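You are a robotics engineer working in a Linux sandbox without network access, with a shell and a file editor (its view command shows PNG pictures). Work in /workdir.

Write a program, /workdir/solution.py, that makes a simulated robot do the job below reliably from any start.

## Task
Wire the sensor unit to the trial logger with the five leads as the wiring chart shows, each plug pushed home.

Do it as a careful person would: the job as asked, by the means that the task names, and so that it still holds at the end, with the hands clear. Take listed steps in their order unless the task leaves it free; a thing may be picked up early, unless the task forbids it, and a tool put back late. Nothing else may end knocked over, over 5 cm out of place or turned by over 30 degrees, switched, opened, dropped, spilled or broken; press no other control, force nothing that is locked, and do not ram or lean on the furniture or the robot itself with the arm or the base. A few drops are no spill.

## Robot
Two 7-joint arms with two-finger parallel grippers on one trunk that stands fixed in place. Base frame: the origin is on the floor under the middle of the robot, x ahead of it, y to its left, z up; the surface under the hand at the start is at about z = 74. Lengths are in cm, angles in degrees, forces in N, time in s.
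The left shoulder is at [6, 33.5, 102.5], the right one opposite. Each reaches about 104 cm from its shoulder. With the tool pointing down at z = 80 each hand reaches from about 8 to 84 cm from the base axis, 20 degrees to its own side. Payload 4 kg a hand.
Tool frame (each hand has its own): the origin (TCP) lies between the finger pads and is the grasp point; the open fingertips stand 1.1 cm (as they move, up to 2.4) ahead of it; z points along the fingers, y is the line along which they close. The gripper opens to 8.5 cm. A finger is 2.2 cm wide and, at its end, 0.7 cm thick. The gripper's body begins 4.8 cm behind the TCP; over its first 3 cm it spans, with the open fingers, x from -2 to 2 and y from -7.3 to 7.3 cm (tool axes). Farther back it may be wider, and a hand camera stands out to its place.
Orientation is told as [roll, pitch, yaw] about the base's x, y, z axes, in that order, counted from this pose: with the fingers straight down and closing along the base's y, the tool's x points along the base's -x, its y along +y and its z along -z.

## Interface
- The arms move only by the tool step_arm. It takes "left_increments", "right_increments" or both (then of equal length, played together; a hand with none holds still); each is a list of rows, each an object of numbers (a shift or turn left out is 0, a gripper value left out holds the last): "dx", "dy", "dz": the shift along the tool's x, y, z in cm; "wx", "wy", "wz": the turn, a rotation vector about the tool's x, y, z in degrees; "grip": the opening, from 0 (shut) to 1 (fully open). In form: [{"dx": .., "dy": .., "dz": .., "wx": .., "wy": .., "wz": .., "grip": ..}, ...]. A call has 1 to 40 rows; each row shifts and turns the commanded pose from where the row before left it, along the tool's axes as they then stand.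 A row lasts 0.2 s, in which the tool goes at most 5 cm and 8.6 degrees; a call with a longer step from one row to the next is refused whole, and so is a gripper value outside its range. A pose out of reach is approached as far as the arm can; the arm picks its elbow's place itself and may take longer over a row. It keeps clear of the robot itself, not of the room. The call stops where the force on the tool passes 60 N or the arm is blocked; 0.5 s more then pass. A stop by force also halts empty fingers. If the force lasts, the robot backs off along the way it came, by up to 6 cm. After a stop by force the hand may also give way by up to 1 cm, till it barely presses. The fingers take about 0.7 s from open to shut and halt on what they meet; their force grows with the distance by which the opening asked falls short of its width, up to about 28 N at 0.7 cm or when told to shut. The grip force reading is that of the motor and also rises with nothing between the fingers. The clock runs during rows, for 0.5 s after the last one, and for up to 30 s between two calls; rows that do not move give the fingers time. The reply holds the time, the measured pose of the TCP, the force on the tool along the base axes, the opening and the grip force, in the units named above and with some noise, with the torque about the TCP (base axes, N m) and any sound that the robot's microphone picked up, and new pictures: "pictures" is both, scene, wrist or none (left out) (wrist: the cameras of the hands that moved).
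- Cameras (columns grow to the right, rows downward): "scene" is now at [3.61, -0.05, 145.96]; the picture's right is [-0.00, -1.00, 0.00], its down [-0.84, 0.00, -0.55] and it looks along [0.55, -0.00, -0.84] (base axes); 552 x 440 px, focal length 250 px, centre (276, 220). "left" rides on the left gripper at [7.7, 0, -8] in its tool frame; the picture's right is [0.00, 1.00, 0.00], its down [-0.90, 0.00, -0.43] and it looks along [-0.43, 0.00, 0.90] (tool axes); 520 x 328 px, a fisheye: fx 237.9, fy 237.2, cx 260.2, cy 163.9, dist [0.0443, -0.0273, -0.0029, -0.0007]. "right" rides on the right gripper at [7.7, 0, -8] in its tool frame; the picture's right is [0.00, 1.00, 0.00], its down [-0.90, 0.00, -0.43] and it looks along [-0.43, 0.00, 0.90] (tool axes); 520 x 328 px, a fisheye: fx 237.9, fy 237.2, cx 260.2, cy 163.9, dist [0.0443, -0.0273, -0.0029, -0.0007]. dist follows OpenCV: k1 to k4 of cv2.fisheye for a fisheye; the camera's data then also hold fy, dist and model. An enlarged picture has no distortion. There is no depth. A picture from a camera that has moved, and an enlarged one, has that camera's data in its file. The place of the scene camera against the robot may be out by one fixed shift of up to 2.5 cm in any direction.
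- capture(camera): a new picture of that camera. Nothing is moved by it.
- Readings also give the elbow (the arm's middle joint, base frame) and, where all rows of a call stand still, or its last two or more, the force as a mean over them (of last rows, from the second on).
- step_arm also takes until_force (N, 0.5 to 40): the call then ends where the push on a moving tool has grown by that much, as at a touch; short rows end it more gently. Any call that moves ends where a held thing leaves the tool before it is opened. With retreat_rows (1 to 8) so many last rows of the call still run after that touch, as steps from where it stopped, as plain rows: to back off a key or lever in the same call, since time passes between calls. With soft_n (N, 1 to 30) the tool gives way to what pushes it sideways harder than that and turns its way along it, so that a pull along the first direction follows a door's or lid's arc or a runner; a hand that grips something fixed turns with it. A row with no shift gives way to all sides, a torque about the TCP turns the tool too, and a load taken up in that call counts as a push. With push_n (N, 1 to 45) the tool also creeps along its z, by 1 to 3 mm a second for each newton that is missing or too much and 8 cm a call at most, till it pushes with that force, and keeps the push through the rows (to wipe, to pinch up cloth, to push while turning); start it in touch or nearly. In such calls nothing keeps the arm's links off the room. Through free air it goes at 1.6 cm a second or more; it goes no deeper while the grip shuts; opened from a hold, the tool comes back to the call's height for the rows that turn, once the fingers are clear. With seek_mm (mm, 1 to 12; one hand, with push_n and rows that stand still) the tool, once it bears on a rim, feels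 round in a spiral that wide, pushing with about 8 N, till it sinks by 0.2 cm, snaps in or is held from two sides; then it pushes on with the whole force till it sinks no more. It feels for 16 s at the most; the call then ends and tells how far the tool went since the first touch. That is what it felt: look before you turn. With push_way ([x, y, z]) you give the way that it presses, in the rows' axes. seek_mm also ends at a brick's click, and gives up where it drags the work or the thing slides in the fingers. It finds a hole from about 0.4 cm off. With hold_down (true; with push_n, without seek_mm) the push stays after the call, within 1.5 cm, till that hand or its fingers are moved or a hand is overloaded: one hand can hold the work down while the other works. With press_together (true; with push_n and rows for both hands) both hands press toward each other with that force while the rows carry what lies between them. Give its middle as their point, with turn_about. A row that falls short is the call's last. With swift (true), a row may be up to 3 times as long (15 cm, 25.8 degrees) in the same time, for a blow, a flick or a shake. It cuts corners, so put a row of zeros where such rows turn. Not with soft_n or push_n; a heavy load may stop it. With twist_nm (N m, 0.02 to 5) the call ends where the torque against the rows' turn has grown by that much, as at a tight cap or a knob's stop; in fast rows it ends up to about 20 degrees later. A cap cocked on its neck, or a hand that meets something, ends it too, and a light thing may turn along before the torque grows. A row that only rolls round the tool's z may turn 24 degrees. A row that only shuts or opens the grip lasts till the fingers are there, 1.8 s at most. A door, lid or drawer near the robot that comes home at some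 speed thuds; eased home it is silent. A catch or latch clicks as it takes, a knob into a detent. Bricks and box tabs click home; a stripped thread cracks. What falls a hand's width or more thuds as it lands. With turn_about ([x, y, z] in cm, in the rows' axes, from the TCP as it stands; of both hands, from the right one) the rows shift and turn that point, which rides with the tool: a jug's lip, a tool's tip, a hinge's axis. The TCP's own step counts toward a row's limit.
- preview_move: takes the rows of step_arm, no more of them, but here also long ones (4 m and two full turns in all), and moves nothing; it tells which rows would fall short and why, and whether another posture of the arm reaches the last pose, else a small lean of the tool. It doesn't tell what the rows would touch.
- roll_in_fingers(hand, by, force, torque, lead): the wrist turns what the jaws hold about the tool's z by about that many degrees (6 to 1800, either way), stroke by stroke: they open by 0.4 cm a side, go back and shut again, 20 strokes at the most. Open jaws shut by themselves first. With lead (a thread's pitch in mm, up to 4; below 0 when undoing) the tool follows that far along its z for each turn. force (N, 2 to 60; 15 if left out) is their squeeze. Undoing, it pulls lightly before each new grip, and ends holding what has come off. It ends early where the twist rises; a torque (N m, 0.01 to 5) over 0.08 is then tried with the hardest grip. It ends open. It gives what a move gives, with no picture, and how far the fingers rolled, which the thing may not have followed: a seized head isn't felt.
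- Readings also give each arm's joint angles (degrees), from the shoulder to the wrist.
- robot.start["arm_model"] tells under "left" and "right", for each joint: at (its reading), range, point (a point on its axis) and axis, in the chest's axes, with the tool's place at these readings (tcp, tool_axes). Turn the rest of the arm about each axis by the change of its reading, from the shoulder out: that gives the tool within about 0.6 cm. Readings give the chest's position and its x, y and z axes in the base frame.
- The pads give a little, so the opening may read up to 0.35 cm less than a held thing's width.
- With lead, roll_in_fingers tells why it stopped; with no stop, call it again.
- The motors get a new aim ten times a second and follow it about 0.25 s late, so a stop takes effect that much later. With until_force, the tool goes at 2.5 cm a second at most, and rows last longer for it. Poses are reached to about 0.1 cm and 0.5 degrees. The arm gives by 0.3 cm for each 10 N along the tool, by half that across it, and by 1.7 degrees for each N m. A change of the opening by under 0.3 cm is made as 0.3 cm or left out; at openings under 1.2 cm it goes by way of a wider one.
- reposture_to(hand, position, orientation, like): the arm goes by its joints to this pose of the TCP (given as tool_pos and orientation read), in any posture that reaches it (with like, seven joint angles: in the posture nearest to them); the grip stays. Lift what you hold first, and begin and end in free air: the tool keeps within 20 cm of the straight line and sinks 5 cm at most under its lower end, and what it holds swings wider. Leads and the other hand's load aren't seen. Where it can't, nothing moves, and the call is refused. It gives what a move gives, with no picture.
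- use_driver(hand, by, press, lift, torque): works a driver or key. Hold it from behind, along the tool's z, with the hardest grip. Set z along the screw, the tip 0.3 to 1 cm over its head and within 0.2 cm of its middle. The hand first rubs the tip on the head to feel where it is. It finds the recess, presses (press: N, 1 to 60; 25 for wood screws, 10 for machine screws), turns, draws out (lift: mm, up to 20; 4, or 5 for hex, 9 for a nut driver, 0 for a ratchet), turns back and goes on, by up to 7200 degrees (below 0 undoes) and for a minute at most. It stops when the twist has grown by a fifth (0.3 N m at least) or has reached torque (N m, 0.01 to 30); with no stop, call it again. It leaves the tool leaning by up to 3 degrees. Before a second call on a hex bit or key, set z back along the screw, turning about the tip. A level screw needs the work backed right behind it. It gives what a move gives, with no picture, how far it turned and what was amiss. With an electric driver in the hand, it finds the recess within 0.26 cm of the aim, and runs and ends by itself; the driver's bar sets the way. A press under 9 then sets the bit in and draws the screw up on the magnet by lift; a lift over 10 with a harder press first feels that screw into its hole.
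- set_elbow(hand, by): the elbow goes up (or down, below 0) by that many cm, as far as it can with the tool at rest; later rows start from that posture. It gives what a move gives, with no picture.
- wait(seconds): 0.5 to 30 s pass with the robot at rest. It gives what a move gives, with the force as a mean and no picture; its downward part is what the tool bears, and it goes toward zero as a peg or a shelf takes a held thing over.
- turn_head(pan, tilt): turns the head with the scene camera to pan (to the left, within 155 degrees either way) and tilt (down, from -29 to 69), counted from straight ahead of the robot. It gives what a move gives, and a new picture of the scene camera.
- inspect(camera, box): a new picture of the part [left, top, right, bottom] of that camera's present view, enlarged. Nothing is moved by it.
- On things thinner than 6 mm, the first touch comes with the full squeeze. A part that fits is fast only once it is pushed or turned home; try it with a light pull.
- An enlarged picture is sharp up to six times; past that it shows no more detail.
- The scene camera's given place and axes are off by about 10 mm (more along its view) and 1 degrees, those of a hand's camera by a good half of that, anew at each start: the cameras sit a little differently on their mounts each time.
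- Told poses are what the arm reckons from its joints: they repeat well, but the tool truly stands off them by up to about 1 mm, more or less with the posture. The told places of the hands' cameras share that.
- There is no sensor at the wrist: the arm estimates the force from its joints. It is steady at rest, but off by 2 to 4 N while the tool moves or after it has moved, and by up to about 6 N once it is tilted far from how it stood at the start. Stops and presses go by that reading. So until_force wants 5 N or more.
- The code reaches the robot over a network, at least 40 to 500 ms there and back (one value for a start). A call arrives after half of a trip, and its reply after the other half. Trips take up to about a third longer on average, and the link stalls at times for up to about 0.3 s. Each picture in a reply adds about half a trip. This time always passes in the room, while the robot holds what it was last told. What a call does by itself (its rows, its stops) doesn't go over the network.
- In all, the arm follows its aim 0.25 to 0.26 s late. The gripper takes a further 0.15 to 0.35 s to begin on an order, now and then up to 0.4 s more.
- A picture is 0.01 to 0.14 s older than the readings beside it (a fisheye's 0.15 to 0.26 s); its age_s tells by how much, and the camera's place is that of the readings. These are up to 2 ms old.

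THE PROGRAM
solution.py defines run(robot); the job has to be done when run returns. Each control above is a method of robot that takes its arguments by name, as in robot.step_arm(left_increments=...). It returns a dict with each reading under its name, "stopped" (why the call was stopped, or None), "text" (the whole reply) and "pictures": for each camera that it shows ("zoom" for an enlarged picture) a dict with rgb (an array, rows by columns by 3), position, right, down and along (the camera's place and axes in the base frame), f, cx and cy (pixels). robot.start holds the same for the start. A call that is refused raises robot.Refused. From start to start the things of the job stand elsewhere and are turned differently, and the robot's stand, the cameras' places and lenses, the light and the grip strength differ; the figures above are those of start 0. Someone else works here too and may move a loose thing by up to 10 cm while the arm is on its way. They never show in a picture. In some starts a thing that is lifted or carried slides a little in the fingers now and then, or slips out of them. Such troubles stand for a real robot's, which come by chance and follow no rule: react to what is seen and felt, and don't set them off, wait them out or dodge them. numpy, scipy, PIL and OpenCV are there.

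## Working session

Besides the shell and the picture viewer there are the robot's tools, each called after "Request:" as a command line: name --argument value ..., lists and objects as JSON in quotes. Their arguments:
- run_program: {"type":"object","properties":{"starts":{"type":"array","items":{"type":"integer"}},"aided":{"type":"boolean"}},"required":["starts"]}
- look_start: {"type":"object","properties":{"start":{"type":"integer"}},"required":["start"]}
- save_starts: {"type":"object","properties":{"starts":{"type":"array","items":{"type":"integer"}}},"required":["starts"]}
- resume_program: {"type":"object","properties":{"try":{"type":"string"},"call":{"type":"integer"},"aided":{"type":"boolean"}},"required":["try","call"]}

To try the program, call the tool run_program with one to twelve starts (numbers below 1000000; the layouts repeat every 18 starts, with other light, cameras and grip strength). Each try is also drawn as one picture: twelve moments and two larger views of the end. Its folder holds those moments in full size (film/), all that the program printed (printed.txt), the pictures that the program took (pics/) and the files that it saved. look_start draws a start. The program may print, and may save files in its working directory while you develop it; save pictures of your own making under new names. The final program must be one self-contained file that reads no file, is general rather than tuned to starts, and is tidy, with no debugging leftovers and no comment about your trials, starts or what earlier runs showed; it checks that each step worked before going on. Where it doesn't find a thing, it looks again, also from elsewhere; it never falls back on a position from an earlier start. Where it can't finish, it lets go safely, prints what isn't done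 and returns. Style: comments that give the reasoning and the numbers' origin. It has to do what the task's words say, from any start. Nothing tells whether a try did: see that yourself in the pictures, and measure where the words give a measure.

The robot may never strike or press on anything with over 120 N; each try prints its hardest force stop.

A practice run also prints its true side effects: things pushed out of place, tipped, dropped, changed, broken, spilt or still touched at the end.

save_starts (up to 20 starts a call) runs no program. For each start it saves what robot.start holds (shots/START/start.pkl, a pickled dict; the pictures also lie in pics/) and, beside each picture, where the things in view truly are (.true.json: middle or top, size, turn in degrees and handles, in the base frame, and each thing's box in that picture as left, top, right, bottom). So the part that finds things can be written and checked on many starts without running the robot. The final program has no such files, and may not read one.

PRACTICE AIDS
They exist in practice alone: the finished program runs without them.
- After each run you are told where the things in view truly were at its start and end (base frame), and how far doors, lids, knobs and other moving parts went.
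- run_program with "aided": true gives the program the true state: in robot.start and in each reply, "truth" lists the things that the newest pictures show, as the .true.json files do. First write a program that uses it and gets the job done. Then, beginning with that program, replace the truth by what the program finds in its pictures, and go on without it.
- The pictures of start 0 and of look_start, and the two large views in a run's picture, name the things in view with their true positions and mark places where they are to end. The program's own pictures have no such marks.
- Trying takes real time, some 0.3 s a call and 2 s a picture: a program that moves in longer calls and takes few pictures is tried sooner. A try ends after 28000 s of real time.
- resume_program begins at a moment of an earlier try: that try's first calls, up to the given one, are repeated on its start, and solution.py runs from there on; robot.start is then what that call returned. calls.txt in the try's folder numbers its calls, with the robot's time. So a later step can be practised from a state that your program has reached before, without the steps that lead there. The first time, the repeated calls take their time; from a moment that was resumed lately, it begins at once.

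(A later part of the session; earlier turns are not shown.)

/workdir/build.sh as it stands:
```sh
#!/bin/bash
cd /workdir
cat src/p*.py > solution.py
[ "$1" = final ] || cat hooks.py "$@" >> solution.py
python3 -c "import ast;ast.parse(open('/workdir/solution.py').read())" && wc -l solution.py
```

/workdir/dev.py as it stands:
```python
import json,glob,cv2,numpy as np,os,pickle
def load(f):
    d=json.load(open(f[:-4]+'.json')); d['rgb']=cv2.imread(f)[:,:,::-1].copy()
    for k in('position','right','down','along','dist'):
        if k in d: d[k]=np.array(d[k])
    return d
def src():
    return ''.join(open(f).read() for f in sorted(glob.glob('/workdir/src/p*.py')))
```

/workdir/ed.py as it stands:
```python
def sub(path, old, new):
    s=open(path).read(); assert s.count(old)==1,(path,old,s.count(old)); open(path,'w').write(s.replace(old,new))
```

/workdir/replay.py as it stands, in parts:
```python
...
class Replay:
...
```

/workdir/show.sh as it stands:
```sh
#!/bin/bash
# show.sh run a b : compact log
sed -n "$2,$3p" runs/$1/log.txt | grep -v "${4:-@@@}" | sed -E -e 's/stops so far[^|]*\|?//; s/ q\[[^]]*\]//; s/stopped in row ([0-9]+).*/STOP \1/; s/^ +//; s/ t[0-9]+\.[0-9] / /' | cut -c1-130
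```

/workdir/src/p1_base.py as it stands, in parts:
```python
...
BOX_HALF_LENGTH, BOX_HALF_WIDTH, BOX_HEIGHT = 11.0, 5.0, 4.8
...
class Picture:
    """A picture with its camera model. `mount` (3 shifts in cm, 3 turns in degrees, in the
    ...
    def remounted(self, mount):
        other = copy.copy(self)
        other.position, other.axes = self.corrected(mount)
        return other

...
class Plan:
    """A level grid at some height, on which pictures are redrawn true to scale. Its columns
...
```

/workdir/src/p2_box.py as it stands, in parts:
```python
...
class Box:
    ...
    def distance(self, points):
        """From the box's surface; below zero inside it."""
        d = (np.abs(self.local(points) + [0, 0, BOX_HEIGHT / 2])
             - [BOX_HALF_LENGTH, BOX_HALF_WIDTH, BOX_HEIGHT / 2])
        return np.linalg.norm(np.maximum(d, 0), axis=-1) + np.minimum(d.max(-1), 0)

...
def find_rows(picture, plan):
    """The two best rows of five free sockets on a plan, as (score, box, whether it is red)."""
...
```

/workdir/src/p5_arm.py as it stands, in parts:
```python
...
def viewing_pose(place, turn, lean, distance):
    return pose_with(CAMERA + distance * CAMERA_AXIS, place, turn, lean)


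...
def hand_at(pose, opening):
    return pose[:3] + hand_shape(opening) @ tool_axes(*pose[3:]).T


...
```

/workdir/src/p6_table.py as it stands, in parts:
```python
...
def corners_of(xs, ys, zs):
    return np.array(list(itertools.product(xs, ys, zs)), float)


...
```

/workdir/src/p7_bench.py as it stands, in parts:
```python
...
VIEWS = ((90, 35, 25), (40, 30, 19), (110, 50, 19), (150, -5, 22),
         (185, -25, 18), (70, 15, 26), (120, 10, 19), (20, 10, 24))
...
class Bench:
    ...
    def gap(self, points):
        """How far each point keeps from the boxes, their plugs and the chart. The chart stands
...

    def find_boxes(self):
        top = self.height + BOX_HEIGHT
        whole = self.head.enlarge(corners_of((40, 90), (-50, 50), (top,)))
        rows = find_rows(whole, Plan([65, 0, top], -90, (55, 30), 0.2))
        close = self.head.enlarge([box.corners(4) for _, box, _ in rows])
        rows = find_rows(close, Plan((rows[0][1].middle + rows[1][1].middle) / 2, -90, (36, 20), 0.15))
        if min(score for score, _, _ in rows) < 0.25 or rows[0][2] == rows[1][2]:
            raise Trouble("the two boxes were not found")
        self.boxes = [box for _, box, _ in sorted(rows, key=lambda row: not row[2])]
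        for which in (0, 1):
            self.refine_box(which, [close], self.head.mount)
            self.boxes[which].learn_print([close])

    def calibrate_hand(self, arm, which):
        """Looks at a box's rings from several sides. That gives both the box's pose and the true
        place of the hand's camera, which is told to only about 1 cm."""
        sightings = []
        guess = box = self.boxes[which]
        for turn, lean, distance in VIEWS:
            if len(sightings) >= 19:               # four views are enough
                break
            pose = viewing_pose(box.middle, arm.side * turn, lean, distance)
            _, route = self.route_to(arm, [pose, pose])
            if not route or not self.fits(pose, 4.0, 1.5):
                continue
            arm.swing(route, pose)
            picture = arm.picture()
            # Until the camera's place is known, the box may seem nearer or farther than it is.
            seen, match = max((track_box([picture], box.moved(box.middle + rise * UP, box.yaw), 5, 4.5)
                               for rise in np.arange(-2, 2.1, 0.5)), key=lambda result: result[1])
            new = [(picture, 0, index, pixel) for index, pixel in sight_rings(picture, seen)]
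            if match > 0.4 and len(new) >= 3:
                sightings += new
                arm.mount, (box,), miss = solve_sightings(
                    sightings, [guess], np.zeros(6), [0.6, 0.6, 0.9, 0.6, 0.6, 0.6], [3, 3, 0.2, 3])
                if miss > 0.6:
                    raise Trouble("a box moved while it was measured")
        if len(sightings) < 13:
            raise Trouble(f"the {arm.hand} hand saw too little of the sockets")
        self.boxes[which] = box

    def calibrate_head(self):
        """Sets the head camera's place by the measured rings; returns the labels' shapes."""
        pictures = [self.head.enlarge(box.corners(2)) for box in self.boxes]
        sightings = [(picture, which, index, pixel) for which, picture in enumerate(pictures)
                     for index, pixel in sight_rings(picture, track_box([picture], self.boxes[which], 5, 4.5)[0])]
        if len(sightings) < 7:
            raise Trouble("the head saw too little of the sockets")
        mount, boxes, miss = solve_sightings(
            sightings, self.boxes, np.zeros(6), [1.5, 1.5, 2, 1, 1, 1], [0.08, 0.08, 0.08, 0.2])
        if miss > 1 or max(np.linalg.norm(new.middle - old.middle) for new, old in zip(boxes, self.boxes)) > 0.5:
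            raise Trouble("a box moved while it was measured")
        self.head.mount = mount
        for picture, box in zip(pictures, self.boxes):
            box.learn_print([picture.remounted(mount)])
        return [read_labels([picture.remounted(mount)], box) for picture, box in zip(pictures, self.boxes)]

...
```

View /workdir/v/a.png

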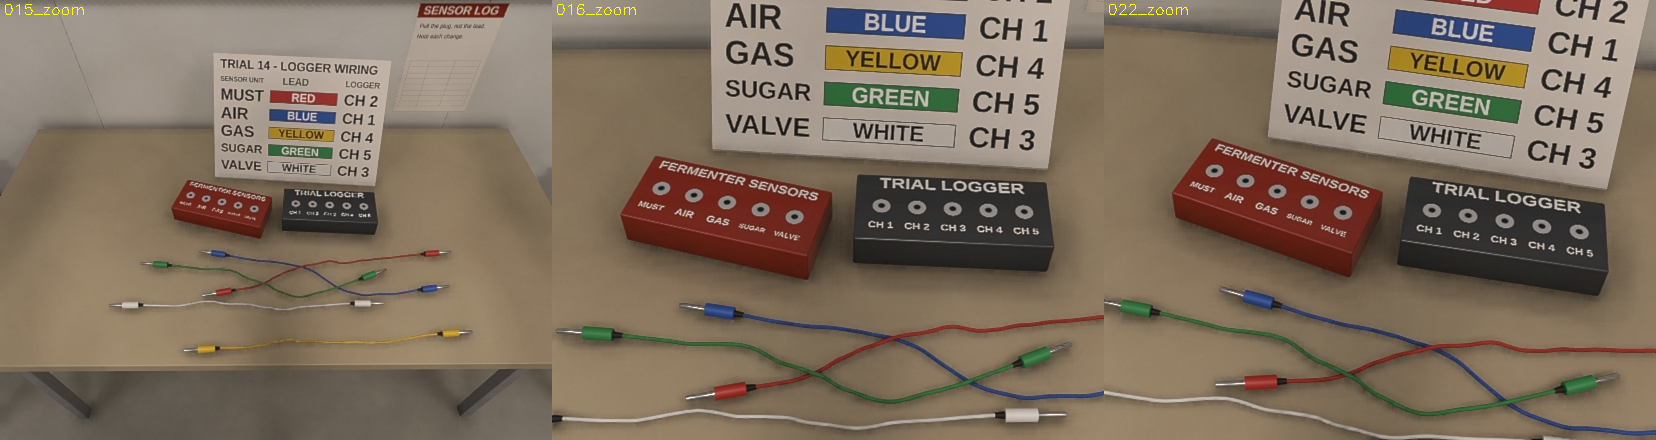

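```bash
cd /workdir; sed -n 60,236p src/p1_base.py; grep -h -A3 ">> calibrate_head" runs/03[01]*/log.txt | grep -A1 inspect | head -0; for r in runs/031*; do grep -A4 ">> calibrate_head" $r/log.txt | grep solve | cut -c1-150; done
```

```text
    """Unit vector(s) at that angle from the base's x axis and above the horizontal."""
    a, e = np.broadcast_arrays(np.radians(azimuth), np.radians(elevation))
    return np.stack([np.cos(a) * np.cos(e), np.sin(a) * np.cos(e), np.sin(e)], -1)


def azimuth_of(v):
    return float(np.degrees(np.arctan2(v[1], v[0])))


def elevation_of(v):
    return float(np.degrees(np.arctan2(v[2], np.hypot(v[0], v[1]))))


def distance_to_segment(points, a, b):
    t = np.clip((points - a) @ (b - a) / max((b - a) @ (b - a), 1e-9), 0, 1)
    return np.linalg.norm(points - a - t[..., None] * (b - a), axis=-1)


# ---------------------------------------------------------------------------
# Pictures
# ---------------------------------------------------------------------------
class Picture:
    """A picture with its camera model. `mount` (3 shifts in cm, 3 turns in degrees, in the
    camera's own axes) corrects the told place of the camera."""

    def __init__(self, data, mount):
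        self.rgb = np.asarray(data["rgb"], np.float32)
        self.focal = np.array([data["f"], data.get("fy", data["f"])])
        self.centre = np.array([data["cx"], data["cy"]]) - 0.5   # told from the pixels' corner
        self.fisheye = data.get("dist")
        self.told = np.asarray(data["position"], float), unit([data["right"], data["down"], data["along"]])
        self.position, self.axes = self.corrected(mount)

    def corrected(self, mount):
        position, axes = self.told
        return position + mount[:3] @ axes, Rotation.from_rotvec(mount[3:], degrees=True).as_matrix() @ axes

    def remounted(self, mount):
        other = copy.copy(self)
        other.position, other.axes = self.corrected(mount)
        return other

    def project(self, points):
        c = (np.asarray(points) - self.position) @ self.axes.T
        if self.fisheye is None:
            return self.centre + self.focal * c[..., :2] / np.maximum(c[..., 2:], 1e-3)
        r = np.maximum(np.linalg.norm(c[..., :2], axis=-1, keepdims=True), 1e-9)
        t = np.minimum(np.arctan2(r, c[..., 2:]), 1.4)
        bent = t * (1 + sum(k * t ** (2 * i + 2) for i, k in enumerate(self.fisheye)))
        return self.centre + self.focal * c[..., :2] * bent / r

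    def rays(self, pixels):
        """Directions through the pixels of an enlarged picture."""
        return unit((pixels - self.centre) / self.focal @ self.axes[:2] + self.axes[2])

    def inside(self, pixels, margin=1.0):
        size = np.array(self.rgb.shape[1::-1])
        return np.all((pixels >= margin) & (pixels <= size - 1 - margin), -1)

    def sample(self, pixels, image=None):
        """Colours at an array of pixels of shape (rows, columns, 2)."""
        return cv2.remap(self.rgb if image is None else image, pixels.astype(np.float32), None,
                         cv2.INTER_LINEAR, borderMode=cv2.BORDER_REPLICATE)


class Plan:
    """A level grid at some height, on which pictures are redrawn true to scale. Its columns
    run along `yaw` and its rows a quarter turn to the right of that, as seen from above."""

    def __init__(self, middle, yaw, half_size, step):
        self.step, self.yaw = step, yaw
        self.directions = np.array([heading(yaw), heading(yaw - 90)])
        self.half = np.round(np.array(half_size) / step).astype(int)
        self.middle = np.array(middle, float)
        columns, rows = (np.arange(-n, n + 1) for n in self.half)
        self.points = self.place(np.stack(np.meshgrid(columns, rows), -1) + self.half)

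    def place(self, cells):
        return self.middle + (np.asarray(cells) - self.half) * self.step @ self.directions

    def cell(self, points):
        return (np.asarray(points) - self.middle) @ self.directions.T / self.step + self.half

    def draw(self, pictures):
        """The colours on the grid, and where any of the pictures shows it."""
        rgb = np.zeros(self.points.shape, np.float32)
        seen = np.zeros(self.points.shape[:2], bool)
        for picture in pictures:
            pixels = picture.project(self.points)
            new = picture.inside(pixels) & ~seen
            rgb[new] = picture.sample(pixels)[new]
            seen |= new
        return rgb, seen


def blur(image, sigma):
    return cv2.GaussianBlur(image, (0, 0), sigma)


def peak_offset(before, at, after):
    """Where the top of a parabola through three samples lies, from the middle one."""
    return np.clip(0.5 * (before - after) / np.minimum(before - 2 * at + after, -1e-9), -0.5, 0.5)


def evolve(merit, spread, members=240, generations=45):
    """The best parameters within about `spread` of zero, by differential evolution."""
    random = np.random.default_rng(0)
    flock = random.normal(size=(members, len(spread))) * spread * np.linspace(0, 1.3, members)[:, None] ** 0.5
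    scores = merit(flock)
    for _ in range(generations):
        a, b, c = flock[random.integers(members, size=(3, members))]
        leaders = flock[np.argsort(-scores)[random.integers(members // 4, size=members)]]
        trials = np.where(random.random(flock.shape) < 0.6, (a + leaders) / 2 + 0.6 * (b - c), flock)
        new = merit(trials)
        flock[new > scores] = trials[new > scores]
        scores = np.maximum(scores, new)
    return flock[scores.argmax()]


def edge_strength(picture, pixels, normals, reach, paler):
    """How sharply the colour changes along each normal, up to `reach` pixels either way."""
    line = pixels[:, None] + np.arange(-reach - 1, reach + 2)[:, None] * normals[:, None]
    beside = (normals[:, ::-1] * [1, -1])[:, None]
    profile = sum(picture.sample(line + k * beside) for k in (-1.5, -0.5, 0.5, 1.5)) / 4   # quiets the grain
    change = (profile[:, :-2] - profile[:, 2:]) / np.sqrt(profile[:, 1:-1].mean(2, keepdims=True) + 20)
    strength = np.maximum(change[..., 1:].mean(2) * 1.7, 0) if paler else np.linalg.norm(change, axis=2)
    return cv2.GaussianBlur(strength.astype(np.float32), (5, 1), 0.9) * picture.inside(line[:, 1:-1])


def fit_outline(pictures, outline, spread, paler=False):
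    """Fits a model's outline to the edges in the pictures.

    outline(parameters, eye) gives points on the outline and its direction at each; `paler`
    says that its left side is the paler one. The parameters lie within about `spread` of zero.
    Returns them and, for each picture, which of the outline's points lie on an edge.
    """
    spread = np.asarray(spread, float)
    x = np.zeros(len(spread))                      # in units of the spread
    for width in (1.0, 0.4, 0.12):
        views, slopes = [], []
        for picture in pictures:
            points, directions = outline(x * spread, picture.position)
            pixels = picture.project(points)
            normals = unit(picture.project(points + 0.01 * directions) - pixels)[:, ::-1] * [-1, 1]
            views.append((picture, pixels, normals))
            # How far each point moves across its edge as each parameter changes.
            moved = [picture.project(outline((x + d) * spread, picture.position)[0]) for d in 1e-3 * np.eye(len(x))]
            slopes.append(np.stack([((m - pixels) * normals).sum(1) / 1e-3 for m in moved], 1))
        slope = np.vstack(slopes)
        reach = int(np.clip(2.5 * width * np.linalg.norm(slope, axis=1).max(), 6, 90))
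        strength = np.vstack([edge_strength(*view, reach, paler) for view in views])
        rows = np.arange(len(strength))
        # Strong edges count little more than weak ones, or print behind would outweigh the outline.
        edges = np.zeros_like(strength)
        inner = strength[:, 1:-1]
        edges[:, 1:-1] = np.tanh(inner / 2) * ((inner >= strength[:, :-2]) & (inner > strength[:, 2:]) & (inner > 0.4))
        tolerance = max(1.2, reach / 22)
        offsets = np.arange(2 * reach + 1)
        nearness = np.exp(-0.5 * ((offsets[:, None] - offsets) / tolerance) ** 2)
        merit = (edges[:, :, None] * nearness).max(1)

        def score(steps):
            at = np.clip(np.round(steps @ slope.T).astype(int) + reach, 0, 2 * reach)
            return merit[rows, at].sum(1) - 0.5 * ((x + steps) ** 2).sum(1)

        step = evolve(score, np.full(len(x), width))
        # Polish: least squares on the nearest edges, with those that do not fit weighted down.
        for tolerance in (2.5, 2.0, 1.5, 1.5):
            expected = slope @ step + reach
            nearest = (np.exp(-0.5 * ((offsets - expected[:, None]) / tolerance) ** 2) * edges).argmax(1)
            nearest = np.clip(nearest, 1, 2 * reach - 1)
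            error = nearest + peak_offset(*(strength[rows, nearest + k] for k in (-1, 0, 1))) - expected
            weight = edges[rows, nearest] * np.maximum(0, 1 - (error / (2 * tolerance)) ** 2) ** 2
            normal = slope.T @ (slope * weight[:, None]) + np.eye(len(x))
            step = step + np.linalg.solve(normal, slope.T @ (weight * error) - x - step)
        x = x + step
    return x * spread, (weight > 0.1).reshape(len(pictures), -1)
  = solve_sightings [[0.52,-0.78,-0.05,-0.01,0.3,-0.11] [<box [71.59, 17.06, 78.88] -92.2> <box [70.8, -7.9, 78.82] -103.9>] 0.08]
  = solve_sightings [[0.84,-0.5,-2.74,-0.06,0.79,-0.67] [<box [56.66, 26.61, 78.87] -94.4> <box [56.59, 1.63, 78.88] -106.1>] 0.04]
  = solve_sightings [[0.21,-1.22,-0.62,-0.78,0.43,-0.17] [<box [55.98, 23.17, 78.86] -95.2> <box [56.34, -2.73, 78.85] -88.3>] 0.03]
  = solve_sightings [[0.19,-0.75,-4.96,-0.44,-0.45,-0.2] [<box [69.15, 12.39, 78.8] -106.0> <box [68.09, -13.0, 78.84] -93.4>] 0.03]
  = solve_sightings [[0.73,-0.17,-2.17,-0.43,0.01,0.4] [<box [55.52, 17.64, 78.87] -97.0> <box [56.5, -6.83, 78.74] -85.3>] 0.06]
  = solve_sightings [[-0.33,0.64,1.2,0.4,-0.24,0.35] [<box [65.89, 22.61, 78.89] -83.6> <box [65.09, -2.49, 78.84] -90.0>] 0.03]
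  = solve_sightings [[-0.9,-0.76,-0.49,-0.92,0.72,0.21] [<box [65.72, 17.15, 78.8] -85.3> <box [65.67, -8.54, 78.76] -76.8>] 0.07]
  = solve_sightings [[-0.2,-0.33,-1.11,-0.31,0.36,0.35] [<box [62.99, 7.68, 78.84] -89.2> <box [65.06, -17.47, 78.86] -89.9>] 0.05]
  = solve_sightings [[-0.41,-0.4,-1.71,-0.15,0.64,-1.16] [<box [71.55, 17.13, 78.87] -92.2> <box [70.78, -7.81, 78.78] -103.9>] 0.07]
  = solve_sightings [[-1.05,-0.09,0.66,0.21,0.89,0.06] [<box [71.65, 17.13, 78.85] -91.6> <box [70.91, -7.83, 78.91] -103.6>] 0.04]
  = solve_sightings [[1.1,1.31,-2.08,0.78,-0.69,0.83] [<box [65.03, 18.15, 78.82] -89.9> <box [67.19, -6.86, 78.75] -88.4>] 0.04]
  = solve_sightings [[0.43,-0.02,-2.19,-0.14,0.4,-0.47] [<box [62.68, 16.49, 78.79] -88.8> <box [62.68, -9.41, 78.8] -92.0>] 0.05]
```

```bash
cd /workdir; grep -n -A28 "^def solve_sightings" src/*.py | cut -d- -f3- | head -40; python3 - <<'E'
from ed import sub
sub('src/p7_bench.py','''    def find_boxes(self):
        top = self.height + BOX_HEIGHT
        whole = self.head.enlarge(corners_of((40, 90), (-50, 50), (top,)))
        rows = find_rows(whole, Plan([65, 0, top], -90, (55, 30), 0.2))
''','''    def find_boxes(self):
        """The head's camera may be some 5 cm off along its view, and 3 cm already spoil the spacing
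        of the sockets. So they are sought from several distances, and the best one is kept."""
        top = self.height + BOX_HEIGHT
        whole = self.head.enlarge(corners_of((40, 90), (-50, 50), (top,)))
        plan, mounts = Plan([65, 0, top], -90, (55, 30), 0.2), np.outer(np.arange(-6, 7, 2), [0, 0, 1.0, 0, 0, 0])
        rows, self.head.mount = max(((find_rows(whole.remounted(mount), plan), mount) for mount in mounts),
                                    key=lambda found: sum(score for score, _, _ in found[0]))
''')
E
cat > t_find.py <<'E'
from replay import *
import sys,time
class H:
    def __init__(s,fs): s.fs=list(fs); s.mount=np.zeros(6)
    def enlarge(s,p): return Picture(load(s.fs.pop(0)),s.mount)
for run in sys.argv[1:]:
    try: R=Replay(run)
    except Exception as e: print(run,'skip'); continue
    b=Bench.__new__(Bench); b.height=74.0; b.head=H(R.fs[1:3]); t=time.time()
    b.find_boxes()
    print(run,b.head.mount[2],R.mount['scene'][2],[(np.round(x.middle-y.middle,1).tolist(),round(x.yaw-y.yaw,1)) for x,y in zip(b.boxes,R.boxes)],round(time.time()-t,1))
E
python3 t_find.py $(cd runs; ls -d 031* 030* 025*)
```

```text
src/p6_table.py:10:def solve_sightings(sightings, boxes, mount, mount_spread, box_spread):
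    """The camera's mount and the boxes' poses that explain ring sightings, each given as (picture,
    box index, socket index, pixel). Also gives the median miss in pixels."""
    def unpack(x):
        return (mount + x[:6] * mount_spread,
                [b.moved(b.middle + d[:3], b.yaw + d[3]) for b, d in zip(boxes, x[6:].reshape(-1, 4) * box_spread)])

    def misses(x):
        trial, moved = unpack(x)
        return np.array([picture.remounted(trial).project(moved[which].socket(index)) - pixel
                         for picture, which, index, pixel in sightings])

    def residuals(x):
        miss = misses(x).ravel() / 0.4             # rings are found to about 0.4 px
        return np.r_[miss / (1 + (miss / 2) ** 2) ** 0.25, x]

    x = least_squares(residuals, np.zeros(6 + 4 * len(boxes))).x
    return *unpack(x), float(np.median(np.linalg.norm(misses(x), axis=1)))


class Table:
    """The table top as some pictures show it, redrawn level at the height of lying plugs."""

    def __init__(self, pictures, plan, boxes, standing):
        self.plan, self.boxes, self.eye, self.found = plan, boxes, pictures[0].position, {}
        rgb, seen = plan.draw(pictures)
        self.behind_box = [self.shadow_of(box.corners(0.15)) for box in boxes]
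        self.open = seen & ~np.any(self.behind_box, 0)
        near_boxes = np.min([box.distance(plan.points[::4, ::4]) for box in boxes], 0) < 45
025_start10817 -2.0 -0.54 [([-1.5, 0.1, -0.0], -0.7), ([-2.0, 0.1, -0.1], -0.7)] 4.6
025_start11705 -4.0 -2.71 [([-0.8, -1.8, 0.0], -0.1), ([-0.8, -2.0, 0.0], 0.0)] 4.6
025_start1801 -4.0 -2.38 [([-1.9, -1.9, 0.0], 0.8), ([-1.5, -2.1, 0.0], 0.8)] 5.2
025_start2704 0.0 0.05 [([-0.5, 0.1, 0.0], 0.6), ([-0.1, 0.2, -0.0], 0.4)] 4.3
025_start3606 0.0 0.76 [([-1.4, -1.7, -0.1], -0.5), ([-1.5, -1.6, -0.0], -0.2)] 4.7
025_start4508 -2.0 -1.83 [([0.8, -1.2, 0.0], -1.8), ([-0.1, -1.4, 0.0], -1.9)] 4.3
025_start5409 -4.0 -2.48 [([-1.9, -1.3, -0.1], 0.6), ([-1.5, -1.5, 0.0], 1.0)] 4.0
025_start6310 -4.0 -3.21 [([-1.5, -2.1, -0.3], 0.5), ([-1.5, -2.1, -0.1], 0.6)] 4.1
025_start7211 0.0 -0.62 [([-0.0, -0.5, -0.1], 0.5), ([0.2, -0.4, 0.0], 0.8)] 4.2
025_start8113 -2.0 -2.23 [([0.6, -0.0, 0.1], -1.6), ([0.1, 0.0, -0.0], -1.4)] 4.4
025_start9015 -2.0 -0.66 [([-2.3, 2.6, 0.0], 0.4), ([-1.8, 2.5, -0.1], 0.4)] 4.4
025_start9916 0.0 -0.71 [([-0.1, 0.2, -0.0], -1.3), ([-0.8, 0.4, -0.1], -1.6)] 4.1
030_start12600 0.0 -0.05 [([-1.1, -0.1, -0.1], 0.3), ([-1.0, 0.1, -0.1], 0.0)] 4.1
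030_start13556 2.0 0.03 [([2.3, 2.5, -0.1], -1.4), ([1.6, 2.5, -0.1], -1.8)] 4.5
030_start14511 -2.0 -2.83 [([1.3, 0.0, -0.1], 0.1), ([1.4, -0.0, -0.1], -0.4)] 4.0
030_start15469 0.0 -0.29 [([-0.1, 0.0, -0.1], -0.2), ([-0.0, 0.1, -0.1], 0.2)] 4.0
030_start16428 -4.0 -2.74 [([-1.1, -0.3, -0.1], 0.9), ([-0.7, -0.4, -0.0], 0.9)] 3.9
030_start17384 -4.0 -2.16 [([-2.2, 0.7, 0.0], -0.7), ([-2.5, 0.7, -0.0], -0.8)] 3.8
030_start18328 0.0 1.15 [([-1.1, -1.0, -0.1], -0.6), ([-1.4, -1.0, -0.0], -0.7)] 4.0
030_start19284 0.0 0.65 [([-1.4, 0.4, -0.0], -0.8), ([-1.8, 0.5, -0.1], -0.9)] 4.3
030_start20240 0.0 -2.0 [([2.1, 1.9, -0.0], -0.8), ([2.0, 2.0, -0.2], -0.4)] 3.9
030_start21201 0.0 -1.48 [([0.5, -0.1, -0.1], -0.7), ([0.4, 0.3, -0.1], -0.5)] 4.1
030_start22141 -2.0 -1.89 [([-1.7, -1.2, -0.1], -0.3), ([-2.0, -0.9, 0.0], -0.6)] 4.5
030_start23103 -2.0 -0.22 [([-2.7, 1.9, 0.1], -0.3), ([-3.1, 1.8, 0.1], -0.5)] 4.5
031_start12600 0.0 -0.05 [([-1.1, -0.1, -0.1], 0.2), ([-1.0, 0.1, -0.0], -0.1)] 5.1
031_start16428 -4.0 -2.74 [([-1.1, -0.3, -0.1], 0.8), ([-0.7, -0.4, -0.0], 0.7)] 5.2
031_start24305 -2.0 -0.62 [([-3.0, -0.6, -0.1], 0.1), ([-3.0, -0.5, -0.1], 0.2)] 4.7
031_start25210 -6.0 -4.96 [([-2.0, 0.9, -0.0], 0.3), ([-1.8, 1.0, -0.0], 0.2)] 4.6
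031_start26111 -4.0 -2.17 [([-0.9, 1.0, -0.0], -0.3), ([-1.2, 0.7, 0.1], -0.7)] 4.0
031_start27013 2.0 1.2 [([1.9, 0.2, -0.1], -0.5), ([1.6, -0.0, -0.0], -0.5)] 4.0
031_start27916 -2.0 -0.49 [([-2.8, -2.2, -0.0], -0.2), ([-2.9, -2.0, 0.0], -0.6)] 3.9
031_start28817 -2.0 -1.11 [([-0.9, -0.8, -0.0], -0.3), ([-1.2, -0.9, -0.1], -0.5)] 4.2
031_start29700 -2.0 -1.71 [([-1.2, -1.4, -0.1], 1.9), ([-0.6, -1.3, 0.0], 1.6)] 4.6
031_start30618 2.0 0.66 [([0.2, -2.7, -0.1], -0.1), ([0.3, -2.5, -0.1], -0.1)] 4.1
031_start31506 0.0 -2.08 [([3.7, 2.3, 0.0], -1.2), ([3.1, 2.1, 0.0], -1.3)] 4.0
031_start32408 -2.0 -2.19 [([-0.5, -0.3, -0.0], 0.4), ([-0.2, -0.2, -0.0], 0.8)] 4.2
```

```bash
cd /workdir; python3 - <<'E'
from ed import sub
sub('src/p7_bench.py','box.yaw), 5, 4.5)\n','box.yaw), 7, 4.5)\n')
sub('src/p7_bench.py','self.boxes[which], 5, 4.5)[0])]','self.boxes[which], 7, 4.5)[0])]')
E
cat > t_gap.py <<'E'
from replay import *
R=Replay('031_start25210')
b=Bench.__new__(Bench); b.height=74.0; b.boxes=R.boxes; b.plugged={}
for w,side in ((0,1),(1,-1)):
    for turn,lean,d in VIEWS:
        pose=viewing_pose(b.boxes[w].middle,side*turn,lean,d); h=hand_at(pose,8.5)
        print(w,turn,lean,d,round(b.gap(h).min(),1),'over box',round(min(x.distance(h).min() for x in b.boxes),1))
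E
python3 t_gap.py; ./show.sh 031_start29700 165 215 "follow_box\|inspect scene"
```

```text
0 90 35 25 11.1 over box 11.1
0 40 30 19 5.5 over box 5.5
0 110 50 19 3.9 over box 3.9
0 150 -5 22 9.2 over box 9.2
0 185 -25 18 4.8 over box 4.8
0 70 15 26 13.2 over box 13.2
0 120 10 19 6.5 over box 6.5
0 20 10 24 11.3 over box 11.3
1 90 35 25 11.1 over box 11.1
1 40 30 19 5.5 over box 5.5
1 110 50 19 3.9 over box 3.9
1 150 -5 22 9.2 over box 9.2
1 185 -25 18 4.8 over box 4.8
1 70 15 26 13.0 over box 13.2
1 120 10 19 6.5 over box 6.5
1 20 10 24 11.3 over box 11.3
= sight_lead L(282 red {0:<red [53.82, 18.4, 74.7] az60.0 el0.0> 1:<red [45.57, -28.35, 74.7] az-95.0 el0.0>} None)
= sight_lead L(290 blue {0:<blue [60.62, 19.15, 74.7] az80.0 el0.0> 1:<blue [51.2, -27.67, 74.7] az-100.0 el0.0>} None)
= sight_lead L(80 yellow {0:<yellow [51.07, 38.98, 74.7] az80.0 el0.0> 1:<yellow [42.82, -8.25, 74.7] az-100.0 el0.0>} None)
= sight_lead L(290 green {0:<green [55.7, 32.03, 74.7] az90.0 el0.0> 1:<green [59.07, -15.82, 74.7] az-80.0 el0.0>} None)
= sight_lead L(0 white {1:<white [44.57, -11.77, 74.7] az-145.0 el0.0>} None)
= options white laying_anew1:30 plugging1:126 crowd [1.18]
>> try_laying_anew [L(0 white {1:<white [44.57, -11.77, 74.7] az-145.0 el0.0>} None) 1]
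= clear_places [<white [49.04, -10.44, 74.7] az-114.6 el0.0> <white [49.04, -13.44, 74.7] az-110.6 el0.0> <white [49.04, -16.44, 7
>> shift [<white [44.57, -11.77, 74.7] az-145.0 el0.0> <white [49.04, -10.44, 74.7] az-114.6 el0.0> [19.89 right <white [0.0, 0.0,
>> take [right [-6,40,-56,99,-143,-62,-28] <white [0.0, 0.0, 2.05] az0.0 el0.0> <white [44.57, -11.77, 74.7] az-145.0 el0.0>]
#99 repo r [44.61,-11.76,89.77] o0.2,35.1 F[0.5,-2.0,-0.6] w8.51/0.1 
#100 step r [44.47,-11.74,83.64] o-0.2,35.1 F[0.3,0.1,1.0] w5.5/0.0 
#102 capture right pic31
= fit_plug [<white [44.34, -11.7, 74.65] az-143.9 el2.1> 0.90]
= sight_plug <white [44.34, -11.7, 74.65] az-143.9 el0.0>
#103 step r [44.54,-11.75,83.69] o-0.3,35.1 F[0.6,-0.1,1.0] w2.24/0.1 
#104 step r [44.26,-11.71,81.68] o0.0,35.9 F[-0.4,-0.6,1.6] w2.24/0.1 
#105 step r [44.43,-11.63,77.16] o0.0,36.0 F[0.1,-1.8,9.0] w2.24/0.5 
!! take the fingers came down on something
!! shift the fingers came down on something
!! try_laying_anew the fingers came down on something
>> rest [right]
#106 step r [44.43,-11.71,87.58] o-0.2,35.9 F[-1.1,0.2,-0.3] w2.24/0.1 
#107 repo r [41.93,-54.03,102.0] o28.0,65.0 F[-0.1,3.0,-1.4] w2.24/0.0 
>> look []
= sight_lead L(282 red {0:<red [53.62, 18.4, 74.7] az60.0 el0.0> 1:<red [45.57, -28.35, 74.7] az-95.0 el0.0>} None)
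= sight_lead L(290 blue {0:<blue [60.7, 19.03, 74.7] az75.0 el0.0> 1:<blue [51.07, -27.67, 74.7] az-100.0 el0.0>} None)
= sight_lead L(80 yellow {0:<yellow [51.07, 39.03, 74.7] az80.0 el0.0> 1:<yellow [42.7, -8.2, 74.7] az-100.0 el0.0>} None)
= sight_lead L(290 green {0:<green [55.57, 32.03, 74.7] az90.0 el0.0> 1:<green [59.07, -15.82, 74.7] az-80.0 el0.0>} None)
= sight_lead L(40 white {1:<white [44.57, -11.65, 74.7] az-145.0 el0.0>} None)
= options white laying_anew1:30 plugging1:126 crowd [1.14]
>> try_laying_anew [L(40 white {1:<white [44.57, -11.65, 74.7] az-145.0 el0.0>} None) 1]
= clear_places [<white [49.04, -10.44, 74.7] az-117.7 el0.0> <white [49.04, -13.44, 74.7] az-113.2 el0.0> <white [56.54, -23.94, 7
>> shift [<white [44.57, -11.65, 74.7] az-145.0 el0.0> <white [49.04, -10.44, 74.7] az-117.7 el0.0> [19.86 right <white [1.3, 0.0,
>> take [right [-5,41,-56,97,-143,-63,-27] <white [1.3, 0.0, 2.05] az0.0 el0.0> <white [44.57, -11.65, 74.7] az-145.0 el0.0>]
#111 repo r [45.7,-10.92,89.71] o0.0,35.0 F[0.3,-0.5,0.1] w2.24/0.2 
#112 step r [45.58,-10.84,83.77] o0.2,34.9 F[-0.4,-0.1,0.2] w5.5/0.1 
#114 capture right pic35
= fit_plug [<white [44.28, -11.62, 74.65] az-144.4 el1.4> 0.90]
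= sight_plug <white [44.28, -11.62, 74.65] az-144.4 el0.0>
#115 step r [45.57,-10.84,83.78] o0.2,34.9 F[-0.4,-0.1,0.3] w2.24/0.0 
#116 step r [45.34,-10.92,81.68] o0.0,35.5 F[-1.3,0.2,0.8] w2.24/0.1 
#117 step r [45.43,-10.84,76.74] o-0.5,35.9 F[-0.7,0.5,2.8] w2.24/0.2 
```

```bash
cd /workdir; ./build.sh final; cp solution.py keep/final_032.py; python3 -m pyflakes solution.py 2>/dev/null; awk 'length>120' solution.py | wc -l; grep -n -i "trial\|start[s ]\|run [0-9]\|debug\|truth\|open(\|layout\|earlier\|TODO" solution.py; cat src/p4_chart.py; sed -n 28,118p src/p6_table.py; sed -n 1,9p src/p6_table.py
```

```text
1919 solution.py
0
1:"""Wires the sensor unit to the trial logger with five leads, as the wiring chart shows.
172:        trials = np.where(random.random(flock.shape) < 0.6, (a + leaders) / 2 + 0.6 * (b - c), flock)
173:        new = merit(trials)
174:        flock[new > scores] = trials[new > scores]
699:        starts, there = self.solve(seeds, way[0], 22)
700:        starts = wrap(starts)[there & np.isfinite(self.strain(wrap(starts)))]
701:        if len(starts) == 0:
702:            return starts, np.zeros(0)
703:        postures, cost = starts, self.strain(starts)
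709:            if all(np.abs(starts[k] - starts[other]).max() > 15 for other in kept):
711:        return starts[kept], cost[kept]
863:        trial, moved = unpack(x)
864:        return np.array([picture.remounted(trial).project(moved[which].socket(index)) - pixel
1122:        middles = (start + goal) / 2 + np.random.default_rng(0).normal(size=(140, 7)) * np.linspace(0, 50, 140)[:, None]
1574:        start = self.setbacks[plug.colour] % len(groups)
1763:        """Starts afresh with a lead whose other plug has got where it cannot be seen or taken."""
1801:    def fresh_starts(self, lead):
1807:        """What might be done with a lead, as (cost, action, its arguments after the lead). Each earlier
1814:            return [(0, self.try_searching, ())] + self.fresh_starts(lead)
1864:        return any(self.advance(lead, choices(lead)) for choices in (self.options, self.fresh_starts)
1908:        for colour, (which, name) in itertools.product(COLOURS, enumerate(("sensor unit", "trial logger"))):


# ---------------------------------------------------------------------------
# The wiring chart. Each row has a sensor label, a swatch in the lead's colour and a logger label.
# The words are set in the same type as on the boxes, so they are matched as shapes.
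# ---------------------------------------------------------------------------
def find_swatches(picture, table, boxes):
    """The corners (top left, top right, bottom right, bottom left) of the four coloured swatches."""
    maps = colour_maps(picture.rgb, table)
    allowed = np.ones(picture.rgb.shape[:2], np.uint8)
    for box in boxes:
        cv2.fillConvexPoly(allowed, cv2.convexHull(picture.project(box.corners(0.5)).astype(np.int32)), 0)
    pixels_per_cm = picture.focal[0] / np.linalg.norm(boxes[0].middle - picture.position)
    bridge = np.ones((3, 2 * int(5 * pixels_per_cm) + 1), np.uint8)     # across the word on a swatch
    colours, patches = COLOURS[:4], []
    for colour in colours:
        mask = cv2.morphologyEx((maps[colour] > 0.6) * allowed, cv2.MORPH_CLOSE, bridge)
        quads = []
        for contour in cv2.findContours(mask, cv2.RETR_EXTERNAL, cv2.CHAIN_APPROX_NONE)[0]:
            points = contour[:, 0].astype(float)
            quad = points[(points @ np.array([[-1, -1], [1, -1], [1, 1], [-1, 1]]).T).argmax(0)]
            if cv2.contourArea(contour) > max(15 * pixels_per_cm ** 2, 0.6 * cv2.contourArea(np.float32(quad))):
                quads.append(quad)
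        patches.append(quads)
    # The swatches stand in one column; other coloured things in the room do not.
    columns = sorted(itertools.product(*patches), key=lambda quads: np.std(quads, 0).sum())
    if not columns:
        raise Trouble("the chart's swatches are not in view")
    return dict(zip(colours, columns[0]))


def word_shape(ink):
    """The word in a strip (ink high), cut to its size and scaled to a common one; None if blank."""
    paper, full = np.percentile(ink, [40, 98])
    ink = np.clip((ink - paper) / max(full - paper, 1e-3), 0, 1).astype(np.float32)
    _, _, stats, _ = cv2.connectedComponentsWithStats((ink > 0.5).astype(np.uint8))
    height = len(ink)
    letters = np.array([(x, y, x + w, y + h) for x, y, w, h, _ in stats[1:] if y > 0 and y + h < height < 5 * h])
    if len(letters) == 0:
        return None
    (left, top), (right, bottom) = letters[:, :2].min(0), letters[:, 2:].max(0)
    shape = blur(cv2.resize(ink[top:bottom, left:right], (96, 24), interpolation=cv2.INTER_AREA), 1.6).ravel()
    return unit(shape - shape.mean())


def read_labels(pictures, box):
    """The shapes of the five words in front of a box's sockets."""
    plans = [Plan(box.point((index - 2) * PITCH, -2.6), box.yaw, (1.95, 1.1), 0.03) for index in range(5)]
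    shapes = [word_shape(paleness(plan.draw(pictures)[0])) for plan in plans]
    if any(shape is None for shape in shapes):
        raise Trouble("a socket's label is not legible")
    return np.array(shapes)


def match_words(words, labels):
    """Which label each word is, and the worst of the five likenesses. What all five have in
    common (such as a leading "CH") is taken off first, so that only their differences count."""
    if any(word is None for word in words):
        return None, -1.0
    likeness = unit(words - np.mean(words, 0)) @ unit(labels - labels.mean(0)).T
    rows, order = linear_sum_assignment(-likeness)
    return order, likeness[rows, order].min()


def read_chart(picture, swatches, labels):
    """For each lead's colour, its socket's index on the sensor unit and on the logger."""
    colours = sorted(swatches, key=lambda colour: swatches[colour][:, 1].mean())
    ends = np.array([[(swatches[c][0] + swatches[c][3]) / 2, (swatches[c][1] + swatches[c][2]) / 2] for c in colours])
    # The white swatch does not stand out from the card: its row is the one left over. The chart
    # is redrawn square for each place that this row might have, and the words decide.
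    width, pitch, readings = 240, 80, []
    for white in range(5):
        rows = [row for row in range(5) if row != white]
        square = np.array([[(width, (row + 0.5) * pitch), (2 * width, (row + 0.5) * pitch)] for row in rows])
        homography, _ = cv2.findHomography(ends.reshape(-1, 2), square.reshape(-1, 2))
        ink = -cv2.warpPerspective(picture.rgb, homography, (3 * width, 5 * pitch)).mean(2).reshape(5, pitch, -1)
        strips = (ink[:, :, int(0.22 * width):int(0.98 * width)], ink[:, :, int(2.03 * width):int(2.65 * width)])
        orders, likenesses = zip(*(match_words([word_shape(row) for row in strip], words)
                                   for strip, words in zip(strips, labels)))
        readings.append((min(likenesses), colours[:white] + ["white"] + colours[white:], orders))
    likeness, colours, orders = max(readings, key=lambda reading: reading[0])
    if likeness < 0.5:
        raise Trouble("the chart's words do not match the labels")
    return {colour: (int(orders[0][row]), int(orders[1][row])) for row, colour in enumerate(colours)}


class Table:
    """The table top as some pictures show it, redrawn level at the height of lying plugs."""

    def __init__(self, pictures, plan, boxes, standing):
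        self.plan, self.boxes, self.eye, self.found = plan, boxes, pictures[0].position, {}
        rgb, seen = plan.draw(pictures)
        self.behind_box = [self.shadow_of(box.corners(0.15)) for box in boxes]
        self.open = seen & ~np.any(self.behind_box, 0)
        near_boxes = np.min([box.distance(plan.points[::4, ::4]) for box in boxes], 0) < 45
        sample = rgb[::4, ::4][self.open[::4, ::4] & near_boxes]
        brightness = sample.sum(1)
        self.colour = np.median(sample[brightness > 0.6 * np.percentile(brightness, 75)], 0)
        # Shadows are soft, so the table's brightness round about tells how much light a cell gets.
        light = rgb.sum(2) / self.colour.sum()
        bare = np.float32(self.open & (np.abs(light - 0.87) < 0.37))
        shade = (blur(light * bare, 1.5 / plan.step) + 0.02) / (blur(bare, 1.5 / plan.step) + 0.02)
        self.maps = colour_maps(rgb, self.colour * shade[..., None])
        for socket in standing:                    # plugs that are in are no longer looked for
            seen &= ~self.shadow_of(socket + corners_of((-1.2, 1.2), (-1.2, 1.2), (0, 4.5)))
        for values in self.maps.values():
            values *= seen
        self.maps["red"] *= ~self.behind_box[0]
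        for hidden in self.behind_box:
            self.maps["white"] *= ~hidden
            self.maps["black"] *= ~hidden

    def shadow_of(self, points):
        """The cells that a convex thing hides from the camera."""
        rays = points - self.eye
        ground = self.eye + rays * ((self.plan.middle[2] - self.eye[2]) / np.minimum(rays[:, 2:], -0.5))
        mask = np.zeros(self.plan.points.shape[:2], np.uint8)
        return cv2.fillConvexPoly(mask, cv2.convexHull(np.round(self.plan.cell(ground)).astype(np.int32)), 1) > 0

    def plugs(self, colour, least=0.68):
        if colour not in self.found:
            self.found[colour] = find_plugs(self.plan, self.maps, colour)
        return [plug for score, plug in self.found[colour] if score > least]

    def is_clear(self, points, colour):
        """Whether the points keep off the barrels of all leads but one."""
        return all(distance_to_segment(points, plug.at(-1), plug.at(1)).min() > BARREL_RADIUS + 0.1
                   for other in COLOURS if other != colour for plug in self.plugs(other))

    def crowding(self, plug):
        """The area (cm^2) of other leads where the fingers come down beside the barrel."""
        along, across = np.meshgrid(np.arange(-2.4, 0.6, 0.1), np.arange(-2.2, 2.21, 0.1))
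        points = plug.at(along) + across[..., None] * unit(np.cross(UP, plug.axis))
        others = np.max([self.maps[colour] for colour in COLOURS if colour != plug.colour], 0)
        values = cv2.remap(others, self.plan.cell(points).astype(np.float32), None, cv2.INTER_LINEAR)
        return float(values[(values > 0.4) & (np.abs(across) > 0.6)].sum() * 0.01)

    def trace(self, plug, mate):
        """The cord between two plugs: the cheapest path, where its own colour is cheap, and other
        cords and the boxes, which may hide it, cost less than bare table."""
        own = self.maps[plug.colour]
        cover = np.max([self.maps[colour] for colour in COLOURS] + self.behind_box, 0)
        cost = cv2.resize(1 + (1 - blur(own, 0.6)) ** 2 * (30 - 20 * cover), None, fx=0.5, fy=0.5,
                          interpolation=cv2.INTER_AREA)
        index = np.arange(cost.size).reshape(cost.shape)
        pairs = [(index[:, :-1], index[:, 1:], 1), (index[:-1], index[1:], 1),
                 (index[:-1, :-1], index[1:, 1:], 1.41), (index[:-1, 1:], index[1:, :-1], 1.41)]
        a, b = (np.concatenate([pair[k].ravel() for pair in pairs]) for k in (0, 1))
        lengths = np.concatenate([np.full(pair[0].size, pair[2]) for pair in pairs])
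        graph = csr_matrix(((cost.flat[a] + cost.flat[b]) * lengths, (a, b)), (cost.size,) * 2)
        cells = (self.plan.cell([plug.at(-3.0), mate.at(-3.0)])[:, ::-1] / 2).astype(int)
        start, node = np.ravel_multi_index(cells.T, cost.shape, mode="clip")
        before = dijkstra(graph, directed=False, indices=start, return_predecessors=True)[1]
        path = [node]
        while path[-1] != start:
            path.append(before[path[-1]])
        return self.plan.place(2 * np.array(np.unravel_index(path[::-1], cost.shape)[::-1]).T + 0.5)

    def along(self, image, points):
        return cv2.remap(image, self.plan.cell(points)[None].astype(np.float32), None, cv2.INTER_LINEAR)[0]

    def is_covered(self, colour, cord):
        """Whether another lead lies over a cord: a crossing hides 0.25 cm of it or more."""
        gone = self.along(cv2.dilate(self.maps[colour], np.ones((2, 2))), cord) < 0.3
        return any(2 * self.plan.step * self.along(self.maps[other], cord)[gone].sum() > 0.15
                   for other in COLOURS if other != colour)

    def room(self, colour):
        """For each cell, how far it is from the nearest other lead."""
        others = np.max([self.maps[other] for other in COLOURS if other != colour], 0)
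        return cv2.distanceTransform((others < 0.5).astype(np.uint8), cv2.DIST_L2, 5) * self.plan.step

    def box_over(self, cord, margin):
        """The index of a box that a cord comes nearer than `margin`, which is below zero under it."""
        return next((k for k, box in enumerate(self.boxes) if box.distance(cord + 1.7 * UP).min() < margin), None)


# ---------------------------------------------------------------------------
# What is where on the bench
# ---------------------------------------------------------------------------
def corners_of(xs, ys, zs):
    return np.array(list(itertools.product(xs, ys, zs)), float)
```

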